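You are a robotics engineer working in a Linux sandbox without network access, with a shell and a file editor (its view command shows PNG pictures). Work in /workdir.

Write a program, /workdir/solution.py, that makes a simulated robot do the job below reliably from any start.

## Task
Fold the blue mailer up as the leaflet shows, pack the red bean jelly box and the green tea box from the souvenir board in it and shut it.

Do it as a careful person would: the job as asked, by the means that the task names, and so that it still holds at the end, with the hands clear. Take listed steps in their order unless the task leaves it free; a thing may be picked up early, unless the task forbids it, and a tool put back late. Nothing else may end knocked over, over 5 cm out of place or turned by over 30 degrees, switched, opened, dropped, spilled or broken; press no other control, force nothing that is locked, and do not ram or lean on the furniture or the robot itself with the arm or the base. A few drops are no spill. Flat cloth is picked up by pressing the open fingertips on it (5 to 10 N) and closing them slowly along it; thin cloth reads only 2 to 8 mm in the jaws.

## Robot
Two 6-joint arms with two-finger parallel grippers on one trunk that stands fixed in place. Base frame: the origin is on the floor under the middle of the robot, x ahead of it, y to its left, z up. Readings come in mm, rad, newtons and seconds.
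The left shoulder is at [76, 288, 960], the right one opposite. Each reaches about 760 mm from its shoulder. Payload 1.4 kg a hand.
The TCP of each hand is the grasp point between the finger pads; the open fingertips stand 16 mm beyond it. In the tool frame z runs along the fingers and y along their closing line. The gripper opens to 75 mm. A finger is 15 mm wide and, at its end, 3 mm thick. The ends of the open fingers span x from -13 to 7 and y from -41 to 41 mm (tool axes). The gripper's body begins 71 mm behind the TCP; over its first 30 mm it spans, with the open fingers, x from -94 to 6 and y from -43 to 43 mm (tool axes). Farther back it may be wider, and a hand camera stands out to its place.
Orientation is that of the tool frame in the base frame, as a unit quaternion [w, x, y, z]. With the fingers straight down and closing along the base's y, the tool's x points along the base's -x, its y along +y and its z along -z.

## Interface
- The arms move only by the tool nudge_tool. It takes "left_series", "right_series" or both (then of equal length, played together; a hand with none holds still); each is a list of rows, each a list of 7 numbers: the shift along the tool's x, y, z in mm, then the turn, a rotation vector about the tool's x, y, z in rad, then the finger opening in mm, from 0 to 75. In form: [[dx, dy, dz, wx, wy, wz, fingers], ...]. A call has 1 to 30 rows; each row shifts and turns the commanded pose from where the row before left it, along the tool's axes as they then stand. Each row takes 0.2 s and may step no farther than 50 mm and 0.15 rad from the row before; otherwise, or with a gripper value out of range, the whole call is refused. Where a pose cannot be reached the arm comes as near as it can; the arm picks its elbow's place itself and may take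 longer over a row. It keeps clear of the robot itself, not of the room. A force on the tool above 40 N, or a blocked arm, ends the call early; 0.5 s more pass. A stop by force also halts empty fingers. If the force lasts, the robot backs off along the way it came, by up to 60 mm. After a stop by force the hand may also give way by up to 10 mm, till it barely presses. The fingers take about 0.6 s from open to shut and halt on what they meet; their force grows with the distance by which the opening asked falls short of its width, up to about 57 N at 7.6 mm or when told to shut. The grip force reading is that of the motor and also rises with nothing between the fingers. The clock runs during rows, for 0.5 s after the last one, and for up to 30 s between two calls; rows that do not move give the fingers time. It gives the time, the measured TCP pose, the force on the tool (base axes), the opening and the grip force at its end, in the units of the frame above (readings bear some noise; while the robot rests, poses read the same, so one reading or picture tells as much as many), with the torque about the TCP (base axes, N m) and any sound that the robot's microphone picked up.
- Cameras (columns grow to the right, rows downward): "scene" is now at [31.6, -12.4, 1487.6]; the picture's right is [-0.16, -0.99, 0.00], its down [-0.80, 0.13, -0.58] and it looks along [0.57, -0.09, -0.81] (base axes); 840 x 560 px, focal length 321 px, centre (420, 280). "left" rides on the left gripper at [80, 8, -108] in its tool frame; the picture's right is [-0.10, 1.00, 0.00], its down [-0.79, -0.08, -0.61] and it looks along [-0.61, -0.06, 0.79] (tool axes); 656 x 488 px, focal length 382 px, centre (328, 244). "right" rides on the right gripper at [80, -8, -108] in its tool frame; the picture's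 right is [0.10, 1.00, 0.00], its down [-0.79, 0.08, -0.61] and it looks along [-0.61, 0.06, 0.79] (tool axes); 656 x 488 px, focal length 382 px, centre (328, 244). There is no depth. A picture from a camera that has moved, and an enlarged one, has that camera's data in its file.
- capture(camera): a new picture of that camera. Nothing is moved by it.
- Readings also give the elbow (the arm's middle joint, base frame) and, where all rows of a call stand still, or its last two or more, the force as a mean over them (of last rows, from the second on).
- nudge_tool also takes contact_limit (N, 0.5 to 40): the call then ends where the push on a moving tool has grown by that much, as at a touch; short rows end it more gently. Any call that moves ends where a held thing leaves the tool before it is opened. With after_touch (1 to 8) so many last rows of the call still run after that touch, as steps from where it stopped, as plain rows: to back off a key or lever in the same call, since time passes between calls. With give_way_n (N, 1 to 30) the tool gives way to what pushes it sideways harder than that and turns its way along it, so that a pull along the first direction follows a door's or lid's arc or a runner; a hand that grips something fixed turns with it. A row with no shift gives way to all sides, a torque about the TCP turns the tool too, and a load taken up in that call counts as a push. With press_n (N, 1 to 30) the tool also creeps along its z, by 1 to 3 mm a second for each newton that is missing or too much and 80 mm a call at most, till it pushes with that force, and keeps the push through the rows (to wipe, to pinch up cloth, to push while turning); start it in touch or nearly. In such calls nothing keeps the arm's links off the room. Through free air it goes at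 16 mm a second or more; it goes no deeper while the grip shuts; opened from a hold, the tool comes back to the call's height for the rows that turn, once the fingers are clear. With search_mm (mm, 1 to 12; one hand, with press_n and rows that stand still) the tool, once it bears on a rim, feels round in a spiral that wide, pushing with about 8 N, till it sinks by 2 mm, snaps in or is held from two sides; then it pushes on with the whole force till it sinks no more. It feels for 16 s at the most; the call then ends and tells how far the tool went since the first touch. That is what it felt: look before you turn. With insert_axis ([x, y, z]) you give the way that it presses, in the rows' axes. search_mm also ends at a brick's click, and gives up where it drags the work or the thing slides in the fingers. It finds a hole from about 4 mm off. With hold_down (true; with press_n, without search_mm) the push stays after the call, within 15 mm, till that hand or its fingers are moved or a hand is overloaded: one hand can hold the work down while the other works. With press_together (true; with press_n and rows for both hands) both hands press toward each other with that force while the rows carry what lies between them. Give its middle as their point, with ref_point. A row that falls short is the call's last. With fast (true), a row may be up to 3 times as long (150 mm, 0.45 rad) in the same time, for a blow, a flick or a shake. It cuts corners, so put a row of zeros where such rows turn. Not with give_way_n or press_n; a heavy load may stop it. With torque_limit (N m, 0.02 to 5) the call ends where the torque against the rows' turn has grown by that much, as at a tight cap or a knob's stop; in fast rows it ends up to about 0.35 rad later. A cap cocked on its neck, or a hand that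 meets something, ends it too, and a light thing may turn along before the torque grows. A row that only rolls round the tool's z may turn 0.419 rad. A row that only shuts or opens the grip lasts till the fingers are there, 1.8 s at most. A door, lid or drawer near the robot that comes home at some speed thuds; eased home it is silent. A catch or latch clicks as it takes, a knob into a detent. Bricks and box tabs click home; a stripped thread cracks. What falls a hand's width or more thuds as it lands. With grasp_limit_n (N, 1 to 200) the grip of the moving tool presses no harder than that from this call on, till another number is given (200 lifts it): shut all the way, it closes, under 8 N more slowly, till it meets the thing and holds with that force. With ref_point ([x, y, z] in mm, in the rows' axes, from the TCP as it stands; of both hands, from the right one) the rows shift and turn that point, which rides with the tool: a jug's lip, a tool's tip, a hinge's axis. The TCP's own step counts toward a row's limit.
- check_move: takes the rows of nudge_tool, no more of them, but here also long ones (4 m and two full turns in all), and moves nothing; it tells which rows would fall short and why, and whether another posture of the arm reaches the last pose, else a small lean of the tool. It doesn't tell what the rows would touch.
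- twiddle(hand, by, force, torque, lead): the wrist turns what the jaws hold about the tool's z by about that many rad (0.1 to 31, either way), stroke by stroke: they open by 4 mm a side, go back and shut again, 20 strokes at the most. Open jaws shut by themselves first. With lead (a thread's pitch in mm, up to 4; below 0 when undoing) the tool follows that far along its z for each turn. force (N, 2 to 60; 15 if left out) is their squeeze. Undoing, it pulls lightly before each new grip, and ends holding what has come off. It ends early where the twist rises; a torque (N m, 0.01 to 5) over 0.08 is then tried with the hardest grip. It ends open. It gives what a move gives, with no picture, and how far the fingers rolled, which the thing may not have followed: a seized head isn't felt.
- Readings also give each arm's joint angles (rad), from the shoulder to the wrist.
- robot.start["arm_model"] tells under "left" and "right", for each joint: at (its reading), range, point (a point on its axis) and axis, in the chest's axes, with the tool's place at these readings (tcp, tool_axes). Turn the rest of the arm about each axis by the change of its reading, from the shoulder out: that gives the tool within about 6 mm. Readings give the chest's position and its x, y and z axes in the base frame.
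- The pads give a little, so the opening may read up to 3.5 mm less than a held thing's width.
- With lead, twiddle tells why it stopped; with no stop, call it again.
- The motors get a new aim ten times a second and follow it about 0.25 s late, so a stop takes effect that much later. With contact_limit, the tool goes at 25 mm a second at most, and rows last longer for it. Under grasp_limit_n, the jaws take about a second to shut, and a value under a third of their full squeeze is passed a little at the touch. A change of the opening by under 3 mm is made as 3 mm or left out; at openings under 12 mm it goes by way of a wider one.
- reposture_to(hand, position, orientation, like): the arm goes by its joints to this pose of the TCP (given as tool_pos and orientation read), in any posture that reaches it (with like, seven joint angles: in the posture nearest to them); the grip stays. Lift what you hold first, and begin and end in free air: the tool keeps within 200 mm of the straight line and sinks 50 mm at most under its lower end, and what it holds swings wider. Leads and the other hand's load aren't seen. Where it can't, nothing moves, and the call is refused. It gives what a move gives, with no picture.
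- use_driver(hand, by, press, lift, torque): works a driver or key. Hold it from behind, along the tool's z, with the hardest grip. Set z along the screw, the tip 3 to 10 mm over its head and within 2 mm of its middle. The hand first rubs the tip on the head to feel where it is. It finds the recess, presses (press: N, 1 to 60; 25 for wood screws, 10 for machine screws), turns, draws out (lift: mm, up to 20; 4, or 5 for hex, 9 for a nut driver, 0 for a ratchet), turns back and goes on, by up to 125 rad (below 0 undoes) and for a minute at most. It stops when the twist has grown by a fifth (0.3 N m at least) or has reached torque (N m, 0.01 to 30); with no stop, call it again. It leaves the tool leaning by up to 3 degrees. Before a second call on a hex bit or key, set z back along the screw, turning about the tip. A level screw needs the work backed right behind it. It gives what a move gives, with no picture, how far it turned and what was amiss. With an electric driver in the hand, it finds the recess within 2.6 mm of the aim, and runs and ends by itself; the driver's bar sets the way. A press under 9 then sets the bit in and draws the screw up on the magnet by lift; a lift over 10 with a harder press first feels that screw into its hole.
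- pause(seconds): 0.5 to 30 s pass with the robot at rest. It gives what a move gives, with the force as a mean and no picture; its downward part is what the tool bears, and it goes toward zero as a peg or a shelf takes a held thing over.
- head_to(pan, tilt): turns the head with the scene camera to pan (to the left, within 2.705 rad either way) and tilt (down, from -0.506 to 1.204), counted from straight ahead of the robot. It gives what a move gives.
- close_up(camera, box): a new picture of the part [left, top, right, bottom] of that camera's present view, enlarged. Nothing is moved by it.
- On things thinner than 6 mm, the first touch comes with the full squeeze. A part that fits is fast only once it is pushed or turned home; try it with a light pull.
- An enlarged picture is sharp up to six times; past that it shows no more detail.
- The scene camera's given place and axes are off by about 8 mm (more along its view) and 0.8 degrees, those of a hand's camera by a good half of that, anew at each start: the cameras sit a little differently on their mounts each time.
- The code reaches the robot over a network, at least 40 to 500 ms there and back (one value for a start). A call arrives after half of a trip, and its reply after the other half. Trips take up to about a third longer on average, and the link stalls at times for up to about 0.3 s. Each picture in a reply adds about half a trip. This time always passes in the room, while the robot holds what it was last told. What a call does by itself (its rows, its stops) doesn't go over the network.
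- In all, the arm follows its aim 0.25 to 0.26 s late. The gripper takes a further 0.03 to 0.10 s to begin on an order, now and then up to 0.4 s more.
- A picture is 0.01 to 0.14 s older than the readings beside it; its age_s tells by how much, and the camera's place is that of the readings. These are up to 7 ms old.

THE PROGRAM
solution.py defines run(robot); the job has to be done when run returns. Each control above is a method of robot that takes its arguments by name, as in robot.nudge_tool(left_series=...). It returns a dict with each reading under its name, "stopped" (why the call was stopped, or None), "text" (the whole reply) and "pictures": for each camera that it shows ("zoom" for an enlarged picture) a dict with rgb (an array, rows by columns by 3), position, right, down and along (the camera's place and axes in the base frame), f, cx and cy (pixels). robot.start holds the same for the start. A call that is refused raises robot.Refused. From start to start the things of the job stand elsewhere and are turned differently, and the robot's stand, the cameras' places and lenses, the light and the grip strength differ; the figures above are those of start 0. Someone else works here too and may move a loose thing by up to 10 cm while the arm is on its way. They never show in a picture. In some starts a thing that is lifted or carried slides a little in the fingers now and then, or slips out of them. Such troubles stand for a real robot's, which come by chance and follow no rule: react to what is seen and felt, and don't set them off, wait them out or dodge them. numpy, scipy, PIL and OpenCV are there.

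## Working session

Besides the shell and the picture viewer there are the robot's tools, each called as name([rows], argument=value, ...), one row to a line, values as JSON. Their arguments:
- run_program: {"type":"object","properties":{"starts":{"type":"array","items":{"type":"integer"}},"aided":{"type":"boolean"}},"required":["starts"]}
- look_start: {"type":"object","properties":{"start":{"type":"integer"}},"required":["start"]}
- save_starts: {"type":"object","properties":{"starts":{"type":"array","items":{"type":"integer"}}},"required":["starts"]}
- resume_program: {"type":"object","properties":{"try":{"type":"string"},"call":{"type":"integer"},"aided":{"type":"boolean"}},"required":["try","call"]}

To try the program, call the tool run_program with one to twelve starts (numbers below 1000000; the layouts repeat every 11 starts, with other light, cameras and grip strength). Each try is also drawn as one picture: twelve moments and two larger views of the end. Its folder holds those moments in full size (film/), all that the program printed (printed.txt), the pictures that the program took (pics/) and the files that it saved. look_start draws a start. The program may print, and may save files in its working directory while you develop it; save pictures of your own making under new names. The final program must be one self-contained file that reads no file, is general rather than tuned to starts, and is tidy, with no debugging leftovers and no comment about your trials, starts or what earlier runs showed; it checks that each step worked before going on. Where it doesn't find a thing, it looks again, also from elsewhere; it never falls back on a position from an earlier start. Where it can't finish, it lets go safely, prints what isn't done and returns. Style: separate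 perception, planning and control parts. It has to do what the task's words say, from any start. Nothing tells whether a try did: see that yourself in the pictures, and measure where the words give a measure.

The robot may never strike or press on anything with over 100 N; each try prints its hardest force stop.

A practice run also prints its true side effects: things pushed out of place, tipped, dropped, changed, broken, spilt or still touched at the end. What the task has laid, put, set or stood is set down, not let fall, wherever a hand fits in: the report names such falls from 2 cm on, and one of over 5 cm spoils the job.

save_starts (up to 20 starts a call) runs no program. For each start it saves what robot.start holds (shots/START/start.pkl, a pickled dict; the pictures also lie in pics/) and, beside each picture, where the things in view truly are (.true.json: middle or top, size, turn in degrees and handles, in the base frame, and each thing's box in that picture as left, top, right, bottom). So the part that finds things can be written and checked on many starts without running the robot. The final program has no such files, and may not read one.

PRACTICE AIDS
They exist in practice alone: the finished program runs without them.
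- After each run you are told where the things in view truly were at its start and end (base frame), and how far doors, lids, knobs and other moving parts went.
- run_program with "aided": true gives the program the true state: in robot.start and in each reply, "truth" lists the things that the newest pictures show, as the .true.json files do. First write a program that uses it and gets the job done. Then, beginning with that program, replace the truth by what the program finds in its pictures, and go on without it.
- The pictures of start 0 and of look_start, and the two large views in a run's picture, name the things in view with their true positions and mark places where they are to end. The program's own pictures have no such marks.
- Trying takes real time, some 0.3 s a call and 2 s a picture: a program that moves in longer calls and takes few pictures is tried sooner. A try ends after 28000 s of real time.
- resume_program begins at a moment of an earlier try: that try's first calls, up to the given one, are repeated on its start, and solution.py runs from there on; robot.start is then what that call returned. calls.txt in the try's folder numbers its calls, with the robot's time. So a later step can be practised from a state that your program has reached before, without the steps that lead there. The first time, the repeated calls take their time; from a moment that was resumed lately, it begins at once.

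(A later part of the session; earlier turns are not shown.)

run_program(starts=[3016,3017,3018,3022,3023,3024], aided=true)

```text
start 3016: the program ran to its end; ended at 1208 s after 619 calls; force stops 0; side effects: none; picture: runs/094_start3016/film.png
truly, at the start (base frame, mm): blue mailer middle [422.0, 282.0, 746.0], turned -55.0 degrees; red bean jelly box middle [566.0, -69.0, 761.0], turned 166.0 degrees; blue mailer inside top [426.0, 284.0, 748.0], turned -55.0 degrees; green tea box middle [542.0, -168.0, 762.0], turned 166.0 degrees; blue mailer left front ear middle [284.0, 326.0, 746.0], turned to -0.0 degrees (shut 90.0, open 0.0); blue mailer front wall middle [350.0, 231.0, 746.0], turned to 0.0 degrees (shut 90.0, open 0.0); blue mailer left outer wall middle [350.0, 385.0, 746.0], turned to -0.0 degrees (shut 90.0, open 0.0); blue mailer left wall top middle [329.0, 414.0, 746.0], turned to 0.0 degrees (shut 90.0, open 0.0); blue mailer right front ear middle [417.0, 138.0, 746.0], turned to -0.0 degrees (shut 90.0, open 0.0); blue mailer left inner wall middle [309.0, 443.0, 746.0], turned to 0.0 degrees (shut 90.0, open 0.0); blue mailer left back ear middle [428.0, 427.0, 746.0], turned to 0.0 degrees (shut 90.0, open 0.0); blue mailer back wall middle [495.0, 333.0, 746.0], turned to -0.0 degrees (shut 90.0, open 0.0); blue mailer right outer wall middle [495.0, 179.0, 746.0], turned to -0.0 degrees (shut 90.0, open 0.0); blue mailer right wall top middle [515.0, 150.0, 746.0], turned to 0.0 degrees (shut 90.0, open 0.0); blue mailer right back ear middle [560.0, 238.0, 746.0], turned to 0.0 degrees (shut 90.0, open 0.0); blue mailer right inner wall middle [536.0, 121.0, 746.0], turned to 0.0 degrees (shut 90.0,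 open 0.0)
truly, at the end (base frame, mm): blue mailer middle [398.0, 96.0, 746.0], turned -95.0 degrees; red bean jelly box middle [566.0, -69.0, 761.0], turned 166.0 degrees; blue mailer inside top [402.0, 95.0, 748.0], turned -95.0 degrees; green tea box middle [542.0, -168.0, 762.0], turned 166.0 degrees; blue mailer left lid wing middle [464.0, 197.0, 866.0], turned to 0.2 degrees (shut 90.0, open 0.0); blue mailer left wall top middle [405.0, 186.0, 811.0], turned to 88.6 degrees (shut 90.0, open 0.0); blue mailer left front ear middle [373.0, 188.0, 778.0], turned to 89.5 degrees (shut 90.0, open 0.0); blue mailer left outer wall middle [405.0, 189.0, 779.0], turned to 89.6 degrees (shut 90.0, open 0.0); blue mailer left inner wall middle [405.0, 182.0, 780.0], turned to 90.8 degrees (shut 90.0, open 0.0); blue mailer tuck flap middle [454.0, 91.0, 950.0], turned to 3.6 degrees (shut 90.0, open 0.0); blue mailer front wall middle [341.0, 100.0, 779.0], turned to 89.4 degrees (shut 90.0, open 0.0)
truly, parts that move: blue mailer left front ear turns from 90 (shut) to 0 (open) degrees: -0 at the start, -8.4 to 153.4 on the way, 89.5 at the end; blue mailer front wall turns from 90 (shut) to 0 (open) degrees: 0 at the start, 0 to 140.5 on the way, 89.4 at the end; blue mailer left outer wall turns from 90 (shut) to 0 (open) degrees: -0 at the start, -0 to 90.4 on the way, 89.6 at the end; blue mailer left wall top turns from 90 (shut) to 0 (open) degrees: 0 at the start, -0.2 to 98 on the way, 88.6 at the end; blue mailer right front ear turns from 90 (shut) to 0 (open) degrees: -0 at the start, -8.4 to 154.9 on the way, 89.5 at the end; blue mailer left inner wall turns from 90 (shut) to 0 (open) degrees: 0 at the start, -0.1 to 107.9 on the way, 90.8 at the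 end; blue mailer left back ear turns from 90 (shut) to 0 (open) degrees: 0 at the start, -37.8 to 143.9 on the way, 89.8 at the end; blue mailer back wall turns from 90 (shut) to 0 (open) degrees: -0 at the start, -0 to 150.5 on the way, 89.2 at the end
EXC Halt() [('run', 2550), ('work', 2521), ('next_step', 2498), ('_stop', 2717)]
rais-front ~ rais-tuck lift-lid ~ fold-the fold-the ~ fold-bearL ~ fold-bearR fold-fearL fold-fearR rais-L set-back roll-L roll-L rais-R roll-R roll-R cpu 101 wall 1730

start 3017: the program ran to its end; ended at 1195 s after 607 calls; force stops 0; side effects: none; picture: runs/094_start3017/film.png
truly, at the start (base frame, mm): blue mailer middle [460.0, 40.0, 743.0], turned -128.0 degrees; red bean jelly box middle [440.0, -352.0, 758.0], turned -147.0 degrees; blue mailer inside top [463.0, 37.0, 744.0], turned -128.0 degrees; green tea box middle [492.0, -430.0, 757.0], turned -147.0 degrees; blue mailer left front ear middle [462.0, 184.0, 743.0], turned to -0.0 degrees (shut 90.0, open 0.0); souvenir board middle [467.0, -393.0, 746.0], turned -147.0 degrees; blue mailer front wall middle [390.0, 94.0, 743.0], turned to 0.0 degrees (shut 90.0, open 0.0); blue mailer left inner wall middle [582.0, 195.0, 743.0], turned to 0.0 degrees (shut 90.0, open 0.0); blue mailer left wall top middle [560.0, 167.0, 743.0], turned to 0.0 degrees (shut 90.0, open 0.0); blue mailer left outer wall middle [538.0, 139.0, 743.0], turned to -0.0 degrees (shut 90.0, open 0.0)
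truly, at the end (base frame, mm): blue mailer middle [415.0, 99.0, 743.0], turned -93.0 degrees; red bean jelly box middle [440.0, -352.0, 758.0], turned -147.0 degrees; blue mailer inside top [419.0, 99.0, 744.0], turned -93.0 degrees; green tea box middle [492.0, -430.0, 757.0], turned -147.0 degrees; souvenir board middle [467.0, -393.0, 746.0], turned -147.0 degrees; blue mailer left lid wing middle [478.0, 202.0, 863.0], turned to 1.0 degrees (shut 90.0, open 0.0); blue mailer left wall top middle [420.0, 189.0, 808.0], turned to 88.6 degrees (shut 90.0, open 0.0); blue mailer left front ear middle [389.0, 191.0, 774.0], turned to 89.5 degrees (shut 90.0, open 0.0); blue mailer left outer wall middle [420.0, 192.0, 775.0], turned to 89.6 degrees (shut 90.0, open 0.0); blue mailer left inner wall middle [420.0, 185.0, 776.0], turned to 90.7 degrees (shut 90.0, open 0.0); blue mailer tuck flap middle [469.0, 96.0, 946.0], turned to 6.8 degrees (shut 90.0, open 0.0)
truly, parts that move: blue mailer left front ear turns from 90 (shut) to 0 (open) degrees: -0 at the start, -9.1 to 150.8 on the way, 89.5 at the end; blue mailer front wall turns from 90 (shut) to 0 (open) degrees: 0 at the start, 0 to 140.8 on the way, 89.3 at the end; blue mailer left inner wall turns from 90 (shut) to 0 (open) degrees: 0 at the start, 0 to 102.6 on the way, 90.7 at the end; blue mailer left wall top turns from 90 (shut) to 0 (open) degrees: 0 at the start, 0 to 98.1 on the way, 88.6 at the end; blue mailer left outer wall turns from 90 (shut) to 0 (open) degrees: -0 at the start, -0.1 to 90.4 on the way, 89.6 at the end; blue mailer right front ear turns from 90 (shut) to 0 (open) degrees: -0 at the start, -9.1 to 150.7 on the way, 89.5 at the end; blue mailer right outer wall turns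 from 90 (shut) to 0 (open) degrees: -0 at the start, -0.1 to 90.4 on the way, 89.6 at the end; blue mailer right wall top turns from 90 (shut) to 0 (open) degrees: 0 at the start, -0.2 to 98.2 on the way, 79.9 at the end
EXC Halt() [('run', 2550), ('work', 2521), ('next_step', 2498), ('_stop', 2717)]
rais-front ~ rais-tuck ~ lift-lid fold-the fold-the ~ fold-bearL ~ fold-bearR fold-fearL fold-fearR rais-L set-back roll-L roll-L rais-R roll-R roll-R cpu 106 wall 1725

start 3018: the program ran to its end; ended at 1085 s after 529 calls; force stops 1, the hardest at 40 N; side effects: none; picture: runs/094_start3018/film.png
truly, at the start (base frame, mm): blue mailer middle [455.0, -51.0, 736.0], turned -117.0 degrees; red bean jelly box middle [440.0, -319.0, 751.0], turned -151.0 degrees; blue mailer inside top [458.0, -53.0, 738.0], turned -117.0 degrees; green tea box middle [486.0, -404.0, 750.0], turned -151.0 degrees; blue mailer front wall middle [376.0, -11.0, 736.0], turned to 0.0 degrees (shut 90.0, open 0.0); blue mailer right front ear middle [324.0, -113.0, 736.0], turned to -0.0 degrees (shut 90.0, open 0.0); blue mailer left front ear middle [429.0, 91.0, 736.0], turned to -0.0 degrees (shut 90.0, open 0.0); blue mailer right outer wall middle [397.0, -163.0, 736.0], turned to -0.0 degrees (shut 90.0, open 0.0); blue mailer left outer wall middle [512.0, 61.0, 736.0], turned to -0.0 degrees (shut 90.0, open 0.0); blue mailer right wall top middle [381.0, -195.0, 736.0], turned to 0.0 degrees (shut 90.0, open 0.0); blue mailer left wall top middle [529.0, 93.0, 736.0], turned to 0.0 degrees (shut 90.0, open 0.0); blue mailer right inner wall middle [365.0, -226.0, 736.0], turned to 0.0 degrees (shut 90.0, open 0.0); blue mailer back wall middle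 [534.0, -92.0, 736.0], turned to -0.0 degrees (shut 90.0, open 0.0); blue mailer left inner wall middle [545.0, 124.0, 736.0], turned to 0.0 degrees (shut 90.0, open 0.0); blue mailer right back ear middle [481.0, -193.0, 736.0], turned to 0.0 degrees (shut 90.0, open 0.0); blue mailer left back ear middle [585.0, 11.0, 736.0], turned to 0.0 degrees (shut 90.0, open 0.0)
truly, at the end (base frame, mm): blue mailer middle [319.0, -530.0, 798.0], turned -119.0 degrees; red bean jelly box middle [440.0, -319.0, 751.0], turned -151.0 degrees; blue mailer inside top [321.0, -530.0, 794.0], turned -119.0 degrees; green tea box middle [486.0, -404.0, 750.0], turned -151.0 degrees; blue mailer front wall middle [346.0, -549.0, 855.0], turned to 88.3 degrees (shut 90.0, open 0.0); blue mailer left front ear middle [389.0, -468.0, 836.0], turned to 89.5 degrees (shut 90.0, open 0.0); blue mailer right front ear middle [302.0, -627.0, 824.0], turned to 86.7 degrees (shut 90.0, open 0.0); blue mailer left inner wall middle [390.0, -470.0, 804.0], turned to 93.1 degrees (shut 90.0, open 0.0); blue mailer left outer wall middle [393.0, -464.0, 804.0], turned to 89.6 degrees (shut 90.0, open 0.0); blue mailer right outer wall middle [286.0, -642.0, 790.0], turned to 50.1 degrees (shut 90.0, open 0.0); blue mailer right inner wall middle [329.0, -652.0, 791.0], turned to 53.7 degrees (shut 90.0, open 0.0); blue mailer back wall middle [350.0, -542.0, 741.0], turned to 88.4 degrees (shut 90.0, open 0.0); blue mailer right wall top middle [301.0, -673.0, 789.0], turned to 56.4 degrees (shut 90.0, open 0.0); blue mailer lid middle [426.0, -584.0, 739.0], turned to 0.4 degrees (shut 90.0, open 0.0); blue mailer left lid wing middle [477.0, -492.0, 746.0], turned to 1.4 degrees (shut 90.0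, open 0.0); blue mailer right lid wing middle [375.0, -677.0, 732.0], turned to -0.1 degrees (shut 90.0, open 0.0)
truly, parts that move: blue mailer front wall turns from 90 (shut) to 0 (open) degrees: 0 at the start, 0 to 137.8 on the way, 88.3 at the end; blue mailer right front ear turns from 90 (shut) to 0 (open) degrees: -0 at the start, -4.2 to 152.6 on the way, 86.7 at the end; blue mailer left front ear turns from 90 (shut) to 0 (open) degrees: -0 at the start, -4.2 to 151.9 on the way, 89.5 at the end; blue mailer right outer wall turns from 90 (shut) to 0 (open) degrees: -0 at the start, -0.1 to 90.4 on the way, 50.1 at the end; blue mailer left outer wall turns from 90 (shut) to 0 (open) degrees: -0 at the start, -0 to 90.4 on the way, 89.6 at the end; blue mailer right wall top turns from 90 (shut) to 0 (open) degrees: 0 at the start, -0.1 to 98.4 on the way, 56.4 at the end; blue mailer left wall top turns from 90 (shut) to 0 (open) degrees: 0 at the start, 0 to 98 on the way, 86.3 at the end; blue mailer right inner wall turns from 90 (shut) to 0 (open) degrees: 0 at the start, 0 to 101 on the way, 53.7 at the end
DONE rais-front ~ rais-tuck lift-lid ! fold-the fold-the fold-bearL ~ fold-bearR fold-fearL fold-fearR rais-L set-back roll-L rais-R roll-R Gave up (the mailer was lost from sight): the mailer is not folded up, the red bean jelly  cpu 108 wall 1570

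start 3022: the program ran to its end; ended at 1383 s after 646 calls; force stops 0; side effects: none; picture: runs/094_start3022/film.png
truly, at the start (base frame, mm): blue mailer middle [451.0, 256.0, 744.0], turned -89.0 degrees; red bean jelly box middle [445.0, -147.0, 759.0], turned -98.0 degrees; blue mailer inside top [455.0, 256.0, 746.0], turned -89.0 degrees; green tea box middle [542.0, -160.0, 758.0], turned -98.0 degrees; blue mailer left inner wall middle [448.0, 453.0, 744.0], turned to 0.0 degrees (shut 90.0, open 0.0); blue mailer left front ear middle [361.0, 369.0, 744.0], turned to -0.0 degrees (shut 90.0, open 0.0); blue mailer left wall top middle [448.0, 418.0, 744.0], turned to 0.0 degrees (shut 90.0, open 0.0); blue mailer left outer wall middle [449.0, 382.0, 744.0], turned to -0.0 degrees (shut 90.0, open 0.0); blue mailer left back ear middle [537.0, 372.0, 744.0], turned to 0.0 degrees (shut 90.0, open 0.0); blue mailer front wall middle [362.0, 254.0, 744.0], turned to 0.0 degrees (shut 90.0, open 0.0); souvenir board middle [496.0, -153.0, 748.0], turned -98.0 degrees
truly, at the end (base frame, mm): blue mailer middle [446.0, 198.0, 744.0], turned -95.0 degrees; red bean jelly box middle [445.0, -147.0, 759.0], turned -98.0 degrees; blue mailer inside top [450.0, 198.0, 746.0], turned -95.0 degrees; green tea box middle [542.0, -160.0, 758.0], turned -98.0 degrees; blue mailer left wall top middle [453.0, 288.0, 809.0], turned to 87.3 degrees (shut 90.0, open 0.0); blue mailer left front ear middle [421.0, 291.0, 776.0], turned to 89.5 degrees (shut 90.0, open 0.0); blue mailer left lid wing middle [512.0, 299.0, 864.0], turned to 0.1 degrees (shut 90.0, open 0.0); blue mailer left outer wall middle [453.0, 291.0, 777.0],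 turned to 89.6 degrees (shut 90.0, open 0.0); blue mailer left inner wall middle [453.0, 284.0, 777.0], turned to 92.1 degrees (shut 90.0, open 0.0); blue mailer tuck flap middle [500.0, 194.0, 947.0], turned to 7.9 degrees (shut 90.0, open 0.0); blue mailer front wall middle [389.0, 203.0, 776.0], turned to 89.2 degrees (shut 90.0, open 0.0); blue mailer lid middle [503.0, 194.0, 864.0], turned to 0.6 degrees (shut 90.0, open 0.0); blue mailer back wall middle [503.0, 194.0, 777.0], turned to 89.1 degrees (shut 90.0, open 0.0); blue mailer right wall top middle [438.0, 108.0, 810.0], turned to 80.4 degrees (shut 90.0, open 0.0)
truly, parts that move: blue mailer left inner wall turns from 90 (shut) to 0 (open) degrees: 0 at the start, 0 to 109.4 on the way, 92.1 at the end; blue mailer left front ear turns from 90 (shut) to 0 (open) degrees: -0 at the start, -10.5 to 154 on the way, 89.5 at the end; blue mailer left wall top turns from 90 (shut) to 0 (open) degrees: 0 at the start, -0.1 to 98.2 on the way, 87.3 at the end; blue mailer left outer wall turns from 90 (shut) to 0 (open) degrees: -0 at the start, -2.9 to 90.4 on the way, 89.6 at the end; blue mailer left back ear turns from 90 (shut) to 0 (open) degrees: 0 at the start, -39.6 to 141.2 on the way, 89.5 at the end; blue mailer front wall turns from 90 (shut) to 0 (open) degrees: 0 at the start, -0.4 to 140.7 on the way, 89.2 at the end; blue mailer back wall turns from 90 (shut) to 0 (open) degrees: -0 at the start, -0 to 150.9 on the way, 89.1 at the end; blue mailer right front ear turns from 90 (shut) to 0 (open) degrees: -0 at the start, -8.8 to 150.3 on the way, 89.5 at the end
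EXC Halt() [('run', 2550), ('work', 2521), ('next_step', 2498), ('_stop', 2717)]
rais-fearL ~ rais-front rais-tuck lift-lid flat-fearL ~ fold-the fold-the ~ fold-bearL ~ fold-bearR fold-fearL fold-fearR rais-L set-back roll-L roll-L rais-R roll-R roll-R cpu 103 wall 1952

start 3023: the program ran to its end; ended at 1627 s after 802 calls; force stops 0; side effects: none; picture: runs/094_start3023/film.png
truly, at the start (base frame, mm): blue mailer middle [380.0, 290.0, 748.0], turned -90.0 degrees; red bean jelly box middle [583.0, -46.0, 763.0], turned 47.0 degrees; blue mailer inside top [384.0, 290.0, 749.0], turned -90.0 degrees; green tea box middle [511.0, 20.0, 763.0], turned 47.0 degrees; blue mailer front wall middle [291.0, 290.0, 748.0], turned to 0.0 degrees (shut 90.0, open 0.0); blue mailer left front ear middle [293.0, 405.0, 748.0], turned to -0.0 degrees (shut 90.0, open 0.0); blue mailer right front ear middle [292.0, 175.0, 748.0], turned to -0.0 degrees (shut 90.0, open 0.0); blue mailer left outer wall middle [381.0, 416.0, 748.0], turned to -0.0 degrees (shut 90.0, open 0.0); blue mailer right outer wall middle [379.0, 164.0, 748.0], turned to -0.0 degrees (shut 90.0, open 0.0); blue mailer left wall top middle [381.0, 451.0, 748.0], turned to 0.0 degrees (shut 90.0, open 0.0); blue mailer back wall middle [469.0, 289.0, 748.0], turned to -0.0 degrees (shut 90.0, open 0.0); blue mailer right wall top middle [379.0, 128.0, 748.0], turned to 0.0 degrees (shut 90.0, open 0.0); blue mailer left inner wall middle [381.0, 487.0, 748.0], turned to 0.0 degrees (shut 90.0, open 0.0); blue mailer left back ear middle [468.0, 404.0, 748.0], turned to 0.0 degrees (shut 90.0, open 0.0); blue mailer right inner wall middle [379.0, 92.0, 748.0], turned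 to 0.0 degrees (shut 90.0, open 0.0); blue mailer right back ear middle [467.0, 174.0, 748.0], turned to 0.0 degrees (shut 90.0, open 0.0)
truly, at the end (base frame, mm): blue mailer middle [375.0, 224.0, 748.0], turned -88.0 degrees; red bean jelly box middle [583.0, -46.0, 763.0], turned 47.0 degrees; blue mailer inside top [379.0, 224.0, 749.0], turned -88.0 degrees; green tea box middle [511.0, 20.0, 763.0], turned 47.0 degrees; blue mailer left lid wing middle [430.0, 331.0, 868.0], turned to 0.7 degrees (shut 90.0, open 0.0); blue mailer left wall top middle [373.0, 314.0, 813.0], turned to 90.0 degrees (shut 90.0, open 0.0); blue mailer left front ear middle [341.0, 313.0, 779.0], turned to 89.5 degrees (shut 90.0, open 0.0); blue mailer left outer wall middle [373.0, 317.0, 781.0], turned to 89.6 degrees (shut 90.0, open 0.0); blue mailer left inner wall middle [373.0, 310.0, 781.0], turned to 89.3 degrees (shut 90.0, open 0.0); blue mailer tuck flap middle [430.0, 225.0, 951.0], turned to 6.5 degrees (shut 90.0, open 0.0); blue mailer lid middle [433.0, 225.0, 868.0], turned to 0.2 degrees (shut 90.0, open 0.0); blue mailer front wall middle [318.0, 222.0, 780.0], turned to 89.4 degrees (shut 90.0, open 0.0); blue mailer back wall middle [432.0, 225.0, 781.0], turned to 89.4 degrees (shut 90.0, open 0.0); blue mailer right wall top middle [378.0, 134.0, 814.0], turned to 80.8 degrees (shut 90.0, open 0.0); blue mailer right lid wing middle [436.0, 119.0, 868.0], turned to 0.5 degrees (shut 90.0, open 0.0); blue mailer right inner wall middle [378.0, 137.0, 782.0], turned to 98.5 degrees (shut 90.0, open 0.0)
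truly, parts that move: blue mailer front wall turns from 90 (shut) to 0 (open) degrees: 0 at the start, 0 to 137.2 on the way, 89.4 at the end; blue mailer left front ear turns from 90 (shut) to 0 (open) degrees: -0 at the start, -3.4 to 157.8 on the way, 89.5 at the end; blue mailer right front ear turns from 90 (shut) to 0 (open) degrees: -0 at the start, -3.4 to 152.7 on the way, 89.5 at the end; blue mailer left outer wall turns from 90 (shut) to 0 (open) degrees: -0 at the start, -0 to 90.5 on the way, 89.6 at the end; blue mailer right outer wall turns from 90 (shut) to 0 (open) degrees: -0 at the start, -0.1 to 90.4 on the way, 89.6 at the end; blue mailer left wall top turns from 90 (shut) to 0 (open) degrees: 0 at the start, 0 to 98.3 on the way, 90 at the end; blue mailer back wall turns from 90 (shut) to 0 (open) degrees: -0 at the start, -0.6 to 148.4 on the way, 89.4 at the end; blue mailer right wall top turns from 90 (shut) to 0 (open) degrees: 0 at the start, -0.2 to 98.3 on the way, 80.8 at the end
EXC Halt() [('run', 2550), ('work', 2521), ('next_step', 2498), ('_stop', 2717)]
rais-front rais-front rais-front ~ ! rais-front ~ rais-tuck ~ lift-lid fold-the ~ fold-the fold-the ~ fold-bearL fold-bearR fold-fearL fold-fearR ~ rais-L set-back ~ set-back roll-L roll-L rais-R ~ roll-R roll-R cpu 158 wall 2236

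start 3024: the program ran to its end; ended at 1276 s after 610 calls; force stops 1, the hardest at 41 N; side effects: none; picture: runs/094_start3024/film.png
truly, at the start (base frame, mm): blue mailer middle [426.0, 267.0, 747.0], turned -61.0 degrees; red bean jelly box middle [577.0, -98.0, 762.0], turned 8.0 degrees; blue mailer inside top [430.0, 269.0, 748.0], turned -61.0 degrees; green tea box middle [564.0, -5.0, 761.0], turned 8.0 degrees; blue mailer front wall middle [349.0, 224.0, 747.0], turned to 0.0 degrees (shut 90.0, open 0.0); blue mailer left front ear middle [294.0, 325.0, 747.0], turned to -0.0 degrees (shut 90.0, open 0.0); blue mailer left outer wall middle [365.0, 377.0, 747.0], turned to -0.0 degrees (shut 90.0, open 0.0); blue mailer left wall top middle [347.0, 409.0, 747.0], turned to 0.0 degrees (shut 90.0, open 0.0); blue mailer right front ear middle [406.0, 124.0, 747.0], turned to -0.0 degrees (shut 90.0, open 0.0); blue mailer left inner wall middle [330.0, 439.0, 747.0], turned to 0.0 degrees (shut 90.0, open 0.0); blue mailer left back ear middle [447.0, 411.0, 747.0], turned to 0.0 degrees (shut 90.0, open 0.0); blue mailer back wall middle [504.0, 311.0, 747.0], turned to -0.0 degrees (shut 90.0, open 0.0); blue mailer right outer wall middle [488.0, 157.0, 747.0], turned to -0.0 degrees (shut 90.0, open 0.0); blue mailer right wall top middle [505.0, 126.0, 747.0], turned to 0.0 degrees (shut 90.0, open 0.0); blue mailer right back ear middle [559.0, 210.0, 747.0], turned to 0.0 degrees (shut 90.0, open 0.0); blue mailer right inner wall middle [523.0, 95.0, 747.0], turned to 0.0 degrees (shut 90.0, open 0.0)
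truly, at the end (base frame, mm): blue mailer middle [386.0, 117.0, 747.0], turned -90.0 degrees; red bean jelly box middle [577.0, -98.0, 762.0], turned 8.0 degrees; blue mailer inside top [390.0, 117.0, 748.0], turned -90.0 degrees; green tea box middle [564.0, -5.0, 761.0], turned 8.0 degrees; blue mailer left lid wing middle [443.0, 223.0, 867.0], turned to 0.3 degrees (shut 90.0, open 0.0); blue mailer left wall top middle [386.0, 207.0, 812.0], turned to 89.5 degrees (shut 90.0, open 0.0); blue mailer left front ear middle [354.0, 207.0, 778.0], turned to 89.5 degrees (shut 90.0, open 0.0); blue mailer left outer wall middle [386.0, 211.0, 780.0], turned to 89.6 degrees (shut 90.0, open 0.0); blue mailer left inner wall middle [386.0, 203.0, 780.0], turned to 89.9 degrees (shut 90.0, open 0.0); blue mailer tuck flap middle [443.0, 117.0, 950.0], turned to 4.1 degrees (shut 90.0, open 0.0); blue mailer lid middle [444.0, 117.0, 867.0], turned to -0.0 degrees (shut 90.0, open 0.0); blue mailer front wall middle [329.0, 117.0, 779.0], turned to 89.3 degrees (shut 90.0, open 0.0); blue mailer back wall middle [443.0, 117.0, 780.0], turned to 89.3 degrees (shut 90.0, open 0.0)
truly, parts that move: blue mailer front wall turns from 90 (shut) to 0 (open) degrees: 0 at the start, 0 to 139.7 on the way, 89.3 at the end; blue mailer left front ear turns from 90 (shut) to 0 (open) degrees: -0 at the start, -6.7 to 148.7 on the way, 89.5 at the end; blue mailer left outer wall turns from 90 (shut) to 0 (open) degrees: -0 at the start, -0 to 90.4 on the way, 89.6 at the end; blue mailer left wall top turns from 90 (shut) to 0 (open) degrees: 0 at the start, -0.1 to 98.3 on the way, 89.5 at the end; blue mailer right front ear turns from 90 (shut) to 0 (open) degrees: -0 at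 the start, -6.7 to 150.4 on the way, 89.5 at the end; blue mailer left inner wall turns from 90 (shut) to 0 (open) degrees: 0 at the start, -0.1 to 109.5 on the way, 89.9 at the end; blue mailer left back ear turns from 90 (shut) to 0 (open) degrees: 0 at the start, -28.5 to 147.1 on the way, 90 at the end; blue mailer back wall turns from 90 (shut) to 0 (open) degrees: -0 at the start, -0.1 to 148.4 on the way, 89.3 at the end
EXC Halt() [('run', 2550), ('work', 2521), ('next_step', 2498), ('_stop', 2717)]
rais-front rais-front ~ rais-tuck ~ lift-lid fold-the ~ fold-the ~ ~ fold-bearL fold-bearR fold-fearL fold-fearR rais-L set-back roll-L roll-L rais-R roll-R roll-R cpu 137 wall 1839
```

```bash
cd /workdir && grep -n "STEP roll the side wall L" runs/094_start3018/log.txt; sed -n '/STEP roll the side wall L/,$p' runs/094_start3018/log.txt | cut -c1-170; sed -n '/^ *47[0-9]/,/^ *510/p' runs/094_start3018/calls.txt | cut -c1-220 | tail -42; cat src/62_hands.py
```

```text
139:STEP roll the side wall L: left 5.0 5.0 #394 t=825
STEP roll the side wall L: left 5.0 5.0 #394 t=825
  take #397 [ 24 -62  40] g18/0 F7,4
  take #398 [ 23 -62  40] g2/53 F4,4
  take #399 [ 21 -59  40] g2/53 F4,4
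  roll_side #405 [-187   -6   92] g0/40 F4,15
  roll_side #406 [-133   -7  123] g20/0 F5,13
  roll_side #407 [-96  -7 119] g45/0 F7,14
  roll_side #408 [-78  -8 101] g62/0 F5,14
  roll_side #409 [-68  -7  74] g72/0 F4,15
  roll_side #410 [-72  -8  47] g69/0 F5,14
  roll_side #413 [-71 -10  33] g61/0 F3,15
  roll_side #414 [-75  -9  23] g49/0 F7,15
  roll_side #415 [-81  -9  17] g35/0 F5,14
  SOUND 416 click, click
  STOP 416 stopped in row 4 (left hand): the held thing left the tool; the commanded pose is now the 
  _q #417 [-94  -6  14] g16/0 F4,7
  roll_side #420 [-93  -5  90] g30/0 F3,7
SAW #429 0.82 bearL=90 fearL=90 front=88 innerL=96 outerL=90 topL=83 ERR wingL-6
STEP raise the side wall R: right 2.1 2.1 #429 t=889
  take #434 [ 32 -55  42] g19/0 F4,2
  take #435 [ 33 -55  41] g2/53 F4,2
  take #436 [ 32 -55  42] g2/52 F4,3
  raise_sid #444 [ 29 -54  71] g2/53 F4,5
  raise_sid #445 [209 -35   8] g0/37 F3,3
  raise_sid #446 [207 -30  29] g0/37 F1,10
  raise_sid #447 [ 85 -34 122] g0/37 F5,10
  raise_sid #449 [177 -33  86] g0/38 F6,9
SAW #458 0.89 outerR=50 x=428 
STEP roll the side wall R: right 1.4 1.4 #458 t=955
  roll_side #472 [184 -20  92] g0/37 F4,15
  roll_side #473 [134 -21 118] g20/0 F7,15
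  roll_side #474 [ 98 -22 118] g45/0 F10,13
  roll_side #475 [ 81 -21 100] g62/0 F6,15
  roll_side #476 [ 70 -20  75] g72/0 F6,14
  roll_side #478 [ 72 -20  45] g69/0 F5,14
  roll_side #479 [ 72 -21  31] g61/0 F5,15
  roll_side #482 [ 76 -22  19] g49/1 F3,13
  roll_side #484 [ 81 -22  15] g35/1 F7,15
  STOP 485 stopped in row 2 (left hand): the force on the tool passed its limit at 40 N (the readings
  roll_side #488 [ 93 -21  85] g30/1 F4,1
SAW #496 0.00 fearR=90 innerR=96 lid=31 outerR=90 topR=83 tuck=-1 x=382 y=93 yaw=-96 ERR x-473 y-251 yaw+27 lid+31 tuck-16 innerR+15
SAW #497 0.02 innerL=6 lid=-30 outerL=0 topL=6 tuck=56 wingL=-28 wingR=-23 x=625 y=-786 yaw=-64 ERR x+139 y+425 yaw+59 lid-30 tuck+41 innerR+15 wingR-23 outerL-90 topL-80
SAW #498 0.12 back=36 bearL=-30 bearR=47 fearR=86 front=93 innerL=123 innerR=4 outerL=4 outerR=17 topL=123 topR=5 wingL=-8 wingR=5 x=636 y=-774 yaw=-43 ERR x+122 y+427 ya
SAW #502 0.00 back=89 bearL=90 bearR=90 fearR=90 front=88 innerL=96 innerR=96 lid=31 outerL=90 outerR=90 topL=83 topR=83 tuck=-4 wingL=2 wingR=-6 x=359 y=123 yaw=-91 ERR 
SAW #503 0.29 bearR=74 fearR=2 innerR=-0 lid=-29 outerR=52 topR=-0 tuck=-28 wingL=-19 wingR=-3 x=450 y=-540 yaw=-105 ERR x+25 y+145 yaw+18 lid-29 tuck-43 outerR-36 topR-7
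SAW #504 0.22 bearR=-28 fearR=85 lid=-14 outerR=0 tuck=11 wingL=-7 wingR=-27 x=474 y=-597 yaw=-14 ERR x+60 y+196 yaw+109 lid-14 outerR-88 topR-76 innerR-81 wingR-27 wingL
SAW #508 0.00 bearR=90 fearR=90 innerR=96 lid=31 outerR=90 topR=83 tuck=-1 wingL=-1 wingR=-3 x=380 y=80 yaw=-96 ERR x-462 y-246 yaw+27 lid+31 tuck-16 innerR+15
SAW #509 0.04 innerL=0 lid=-31 outerL=0 topL=0 tuck=53 wingL=-28 wingR=124 x=635 y=-784 yaw=-59 ERR x+131 y+433 yaw+63 lid-31 tuck+38 innerR+15 wingR+124 outerL-90 topL-8
SAW #510 0.08 back=0 bearL=0 bearR=56 fearL=-18 fearR=113 front=18 innerR=-0 lid=39 outerL=3 outerR=20 topL=-3 topR=-0 tuck=29 wingR=112 x=660 y=-773 yaw=-33 ERR x+109 y+
SAW #514 0.00 back=89 bearL=90 bearR=90 fearL=90 fearR=90 front=88 innerL=96 innerR=96 lid=31 outerL=90 outerR=90 topL=83 topR=83 tuck=-1 wingL=-1 wingR=-3 x=350 y=143 ya
SAW #518 0.09 bearR=86 fearR=85 innerR=51 outerR=78 topR=51 wingL=2 x=381 y=97 yaw=-96 ERR x-476 y-254 yaw+27 lid+31 tuck-16 outerR-10 topR-25 innerR-30
SAW #519 0.00 back=36 bearL=-30 bearR=41 front=58 innerL=84 lid=-28 outerL=24 outerR=36 tuck=53 wingL=-8 wingR=39 x=601 y=-742 yaw=-54 ERR x+114 y+381 yaw+69 front-31 bac
SAW #520 0.22 back=0 bearL=3 bearR=54 front=23 innerR=-0 lid=44 outerL=0 outerR=25 topR=-0 tuck=19 wingL=-30 wingR=95 x=648 y=-739 yaw=-30 ERR x+87 y+419 yaw+92 front-65 
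PRINT Gave up (the mailer was lost from sight): the mailer is not folded up, the red bean jelly box is not packed, the green tea box is not packed, the lid is not shut.
470 979.9 s nudge_tool
471 980.9 s nudge_tool
472 982.1 s nudge_tool
473 984.0 s nudge_tool
474 985.6 s nudge_tool
475 987.0 s nudge_tool
476 988.4 s nudge_tool
477 989.7 s nudge_tool
478 990.6 s nudge_tool
479 992.0 s nudge_tool
480 993.4 s nudge_tool
481 994.4 s nudge_tool
482 995.3 s nudge_tool
483 996.8 s nudge_tool
484 997.8 s nudge_tool
485 998.7 s nudge_tool
486 999.7 s reposture_to
487 1000.6 s nudge_tool
488 1003.0 s nudge_tool
489 1004.7 s nudge_tool
490 1006.3 s nudge_tool
491 1007.3 s reposture_to
492 1011.8 s nudge_tool
493 1012.7 s reposture_to
494 1018.7 s nudge_tool
495 1019.0 s capture
496 1019.3 s close_up
497 1021.9 s close_up
498 1024.6 s close_up
499 1029.3 s head_to
500 1031.0 s pause
501 1031.2 s capture
502 1031.6 s close_up
503 1034.3 s close_up
504 1037.2 s close_up
505 1041.5 s head_to
506 1043.2 s pause
507 1043.5 s capture
508 1043.9 s close_up
509 1046.6 s close_up
510 1049.5 s close_up


class Hands:
    """Takes the hands to and from their work round what is in the way."""

    def __init__(self, body, room):
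        self.body, self.room = body, room

    def solid(self, hand):
        """The other arm as it stands."""
        drive = self.body.drives[OTHER[hand]]
        return arm_solid(drive.arm, [Aim(drive.pose, drive.grip, drive.push, drive.at)])

    def travel(self, hand, pose, grip, mailer):
        self.body.check_command(hand)
        drive = self.body.drives[hand]
        drive.trim = np.zeros(6)
        way = self.room.way(drive.arm, drive.pose, pose, min(grip, drive.grip), mailer.card(), self.solid(hand))
        first = drive.arm.true_pose((drive.q + drive.arm.solve(way[0])[0]) / 2, drive.arm.give(drive.q, 0))
        self.body.move({hand: [Aim(first, None, NO_PUSH)] + [Aim(pose, grip) for pose in way]}, step=35, by_joints=True)

    def carry(self, hand, pose, load, mailer):
        drive = self.body.drives[hand]
        drive.trim = np.zeros(6)
        _, way = self.room.carry_way(drive.arm, drive.pose, pose, mailer.card(), self.solid(hand), load)
        if not way:
            raise Trouble(f"the {hand} arm has no free way for its load")
        self.body.move({hand: [Aim(pose) for pose in way]})
        self.body.settle(hand)

    def standoff(self, hand, pose, grip, mailer):
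        return self.room.standoff(self.body.arms[hand], pose, grip, mailer.card(), self.solid(hand))

    def reach(self, hand, aim, mailer, exactly=False):
        """Comes to an aim; the last bit is straight and slow."""
        off = self.standoff(hand, aim.pose, aim.grip, mailer)
        self.travel(hand, off, aim.grip, mailer)
        if exactly:
            self.body.move({hand: [Aim(aim.pose.towards(off, 0.25))]}, step=12)
            self.body.settle(hand)
        self.body.move({hand: [aim._replace(push=NO_PUSH), aim]}, step=4 if exactly else 10)

    def leave(self, hand, mailer):
        drive = self.body.drives[hand]
        self.body.move({hand: [Aim(None, None, NO_PUSH), Aim(self.standoff(hand, drive.pose, drive.grip, mailer))]}, step=12)

    def park(self, hand, mailer):
        arm = self.body.arms[hand]
        pose = arm.true_pose(np.array([0.7 * arm.side, 0.1, 1.7, 1.2, 0, 0]))
        if np.linalg.norm(self.body.drives[hand].pose.p - pose.p) > 10:
            self.travel(hand, pose, self.body.drives[hand].grip, mailer)
```

View /workdir/runs/094_start3018/film.png

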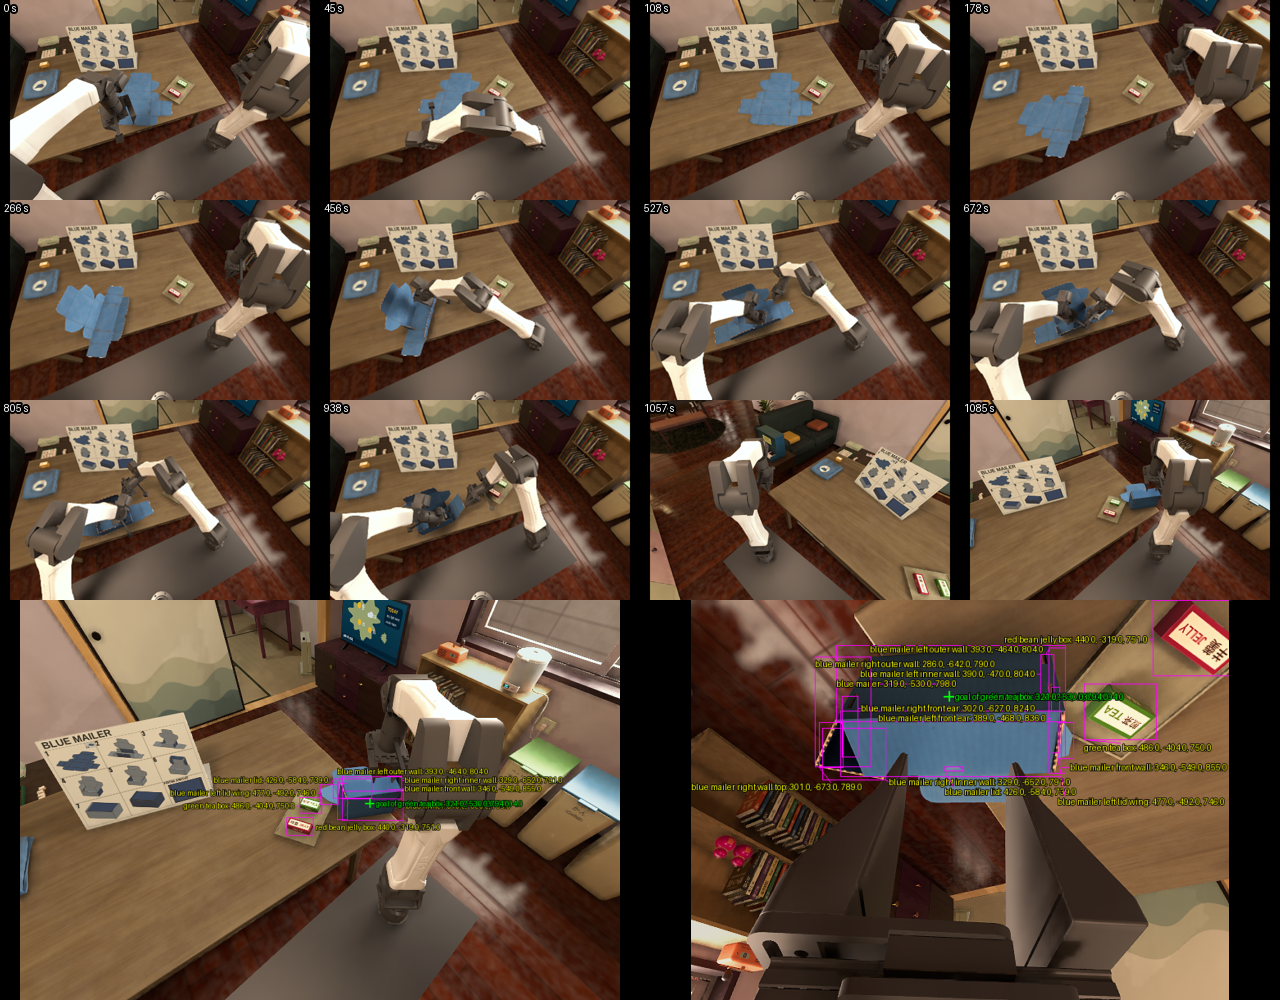

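```bash
cd /workdir && cat src/60_body.py; grep -h -B1 "STOP.*force" runs/08[5-9]_*/log.txt runs/09[1-4]_*/log.txt | cut -c1-110 | grep -v '^--' | paste - - | awk '{print $1, $(NF-13),$(NF-12),$(NF-11),$(NF-3),$(NF-2)}' | sort | uniq -c | sort -rn | head -30
```

```text
# ---------------------------------------------------------------------------
# Control
# ---------------------------------------------------------------------------
class Drive:
    """Turns aims of one hand into rows, leading each soft joint by its friction and by the wanted push."""

    def __init__(self, arm, reply):
        self.arm = arm
        self.grip = float(np.clip(reply[arm.hand + "_grip_width"], 0, 75))
        self.anchor(reply)

    def anchor(self, reply):
        self.q = self.arm.joints(reply)
        self.command = self.q.copy()
        self.heading = np.zeros(6)
        self.trim = np.zeros(6)
        self.push, self.at = NO_PUSH, TIP

    @property
    def pose(self):
        return self.arm.true_pose(self.q, self.arm.give(self.q, 0))

    def lead(self, q, grip, push, at):
        """The joint command under which the arm comes to q and exerts the push."""
        arm = self.arm
        self.heading = np.clip(self.heading + (q - self.q) / 0.002, -1, 1)
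        self.q, self.grip, self.push, self.at = q, grip, push, at
        return q + (arm.FRICTION + arm.BACKLASH) * self.heading + self.trim + arm.push_torques(q, push, at) / arm.STIFFNESS

    def rows_needed(self, command):
        step = self.arm.read_pose(self.command).inverse() @ self.arm.read_pose(command)
        return max(1, math.ceil(np.linalg.norm(step.p) / 46), math.ceil(np.linalg.norm(to_rotvec(step.R)) / 0.14))

    def rows_to(self, command, count):
        poses = [self.arm.read_pose(q) for q in np.linspace(self.command, command, count + 1)]
        self.command = command
        steps = [a.inverse() @ b for a, b in zip(poses, poses[1:])]
        return [[*step.p, *to_rotvec(step.R), self.grip] for step in steps]


class Body:
    """Moves the arms to true poses and keeps the latest readings."""

    def __init__(self, robot):
        self.robot = robot
        self.reply = robot.start
        self.clicked = False
        self.adrift = set()
        self.arms = {hand: Arm(hand) for hand in HANDS}
        self.drives = {hand: Drive(self.arms[hand], robot.start) for hand in HANDS}

    def note(self, reply):
        if "left_joint angles" in reply:
            self.reply = reply
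        if "click" in reply.get("heard", ""):
            self.clicked = True
        return reply

    def joints(self, hand):
        return self.arms[hand].joints(self.reply)

    def give(self, hand):
        q = self.joints(hand)
        return self.arms[hand].give(q, np.tanh((self.drives[hand].command - q) / 0.003))

    def pose(self, hand):
        return self.arms[hand].true_pose(self.joints(hand), self.give(hand))

    def opening(self, hand):
        return self.reply[hand + "_grip_width"]

    def nearest_hands(self, point):
        return sorted(HANDS, key=lambda hand: np.linalg.norm(self.arms[hand].foot - point))

    def _solve(self, hand, pose):
        q, margin = self.arms[hand].solve(pose)
        if margin < 0.01:
            raise Trouble(f"a pose is out of the {hand} arm's reach")
        return q

    def _track(self, aims, step, by_joints):
        """Per hand, the joint angles, opening and push of each row; the hands pass their aims together."""
        state = {hand: Aim(d.pose, d.grip, d.push, d.at) for hand, d in self.drives.items() if hand in aims}
        track = {hand: [] for hand in aims}
        for k in range(max(map(len, aims.values()))):
            legs = {}
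            for hand, old in state.items():
                new = aims[hand][min(k, len(aims[hand]) - 1)]
                state[hand] = Aim(*(a if b is None else b for a, b in zip(old, new)))
                legs[hand] = (old, state[hand])
            ends = {hand: [self.arms[hand].solve(a.pose)[0], self._solve(hand, b.pose)] for hand, (a, b) in legs.items()}
            count = 1
            for hand, (a, b) in legs.items():
                length = max(np.linalg.norm(b.pose.p - a.pose.p), 300 * np.linalg.norm(to_rotvec(a.pose.R.T @ b.pose.R)))
                if by_joints:
                    way = [self.arms[hand].read_pose(q) for q in np.linspace(*ends[hand], 9)]
                    length = 8 * max(max(np.linalg.norm(u.p - v.p), 300 * np.linalg.norm(to_rotvec(u.R.T @ v.R)))
                                     for u, v in zip(way, way[1:]))
                count = max(count, math.ceil(length / step), math.ceil(np.linalg.norm(np.subtract(b.push, a.push)) / 4))
            for share in np.arange(1, count + 1) / count:
                for hand, (a, b) in legs.items():
                    q0, q1 = ends[hand]
                    q = q0 + (q1 - q0) * share if by_joints else self._solve(hand, a.pose.towards(b.pose, share))
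                    track[hand].append((q, b.grip, a.push + np.subtract(b.push, a.push) * share, b.at))
        return track

    def _play(self, track, **options):
        """Sends the track in calls. A call that ends because the card left the jaws goes on from there."""
        done, total = 0, max(map(len, track.values()))
        while done < total:
            rows, origins = {hand: [] for hand in track}, []
            while done < total and len(origins) < 26:
                commands = {hand: self.drives[hand].lead(*track[hand][done]) for hand in track}
                count = max(self.drives[hand].rows_needed(command) for hand, command in commands.items())
                for hand, command in commands.items():
                    rows[hand] += self.drives[hand].rows_to(command, count)
                origins += [done] * count
                done += 1
            try:
                reply = self.note(self.robot.nudge_tool(**{hand + "_series": rows[hand] for hand in rows}, **options))
            except self.robot.Refused as refusal:
                self.adrift.update(rows)
                raise Trouble(f"a move was refused: {refusal}") from refusal
            if reply["stopped"]:
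                for hand, drive in self.drives.items():
                    if hand not in track and drive.push.any():
                        track[hand] = [(drive.q, drive.grip, drive.push, drive.at)] * total
                    drive.anchor(reply)
                row = re.search(r"row (\d+)", reply["stopped"])
                if "left the tool" not in reply["stopped"] or not row:
                    self.adrift.update(HANDS)
                    raise Trouble("a move ended early: " + reply["stopped"])
                done = origins[min(int(row[1]), len(origins)) - 1]
            for key in (key for key in reply if "out of reach" in key):
                short = [hand for hand in HANDS if hand in key]
                self.adrift.update(short)
                for hand in short:
                    self.arms[hand].barred.append(self.joints(hand))
                lack = max(map(float, re.findall(r"short by ([\d.]+) mm", str(reply[key]))), default=math.inf)
                if lack > 12 or any(np.linalg.norm(self.miss(hand)) > 30 for hand in short):
                    raise Trouble(f"{key}: {reply[key]}")

    def anchor(self, hand):
        """After a move that fell short, sets the robot's command to where the hand is, so that it is known again."""
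        if hand in self.adrift:
            place, axes, joints = (self.reply[hand + key] for key in ("_tool_pos", "_orientation", "_joint angles"))
            self.drives[hand].anchor(self.reply)
            with suppress(self.robot.Refused):
                self.note(self.robot.reposture_to(hand=hand, position=place, orientation=axes, like=joints))
                self.adrift.remove(hand)

    def check_command(self, hand):
        """In free air, the joints trail their command by no more than their friction."""
        if np.any(np.abs(self.drives[hand].command - self.joints(hand)) > Arm.FRICTION + 0.012):
            self.adrift.add(hand)
        self.anchor(hand)

    def move(self, aims, step=25, wait=0, by_joints=False, **options):
        """Takes each hand through its list of aims, at most `step` mm a row, then rests for `wait` rows."""
        track = self._track(aims, step, by_joints)
        self._play({hand: rows + rows[-1:] * wait for hand, rows in track.items()}, **options)

    def press(self, hand, push, most=33):
        """Builds up a push as far as the force reading allows; returns the share of it that is on."""
        for share in (0.6, 0.74, 0.87, 1):
            self.move({hand: [Aim(push=push * share)]})
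            if np.linalg.norm(self.reply[hand + "_force"]) * (1 + 0.13 / share) > most:
                break
        return share

    def pause(self, seconds):
        self.note(self.robot.pause(seconds=seconds))

    def miss(self, hand):
        """How far the fingertips are from their aim."""
        return self.pose(hand)(TIP) - self.drives[hand].pose(TIP)

    def settle(self, hand, within=1.5, rounds=4, most=14):
        """In free air or against a light load, takes out what the joints still lack."""
        drive = self.drives[hand]
        for _ in range(rounds):
            if np.linalg.norm(self.miss(hand)) < within:
                break
            lack = drive.q + drive.arm.give(drive.q, 0) - self.joints(hand) - self.give(hand)
            drive.heading = np.clip(drive.heading + np.clip(lack / 0.004, -0.7, 0.7), -1, 1)
            drive.trim = np.clip(drive.trim + 0.7 * lack, -0.04, 0.04)
            self._play({hand: [(drive.q, drive.grip, drive.push, drive.at)]})
        if np.linalg.norm(self.miss(hand)) > most:
            raise Trouble(f"the {hand} hand is held up")

    def follow(self, hand, aims, step=10, within=3):
        """Goes from aim to aim against a light load, and makes sure of each."""
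        for aim in aims:
            self.move({hand: [aim]}, step=step)
            self.settle(hand, within, 2, within + 12)

    def relax(self, hand):
        """The hand stays where it is, and stops pushing."""
        self.anchor(hand)
        drive = self.drives[hand]
        drive.q, drive.heading, drive.trim = self.joints(hand), np.zeros(6), np.zeros(6)
        self._play({hand: [(drive.q, drive.grip, NO_PUSH, drive.at)]})
      4 grip hand): the force 40 N
      2 roll_side hand): the force 42 N
      2 roll_side hand): the force 40 N
      2 r hand): the force 40 N
      2 prise hand): the force 40 N
      2 SOUND hand): the force 40 N
      1 roll_side hand): the force 62 N
      1 drift hand): the force 73 N
      1 SOUND hand): the force 41 N
```

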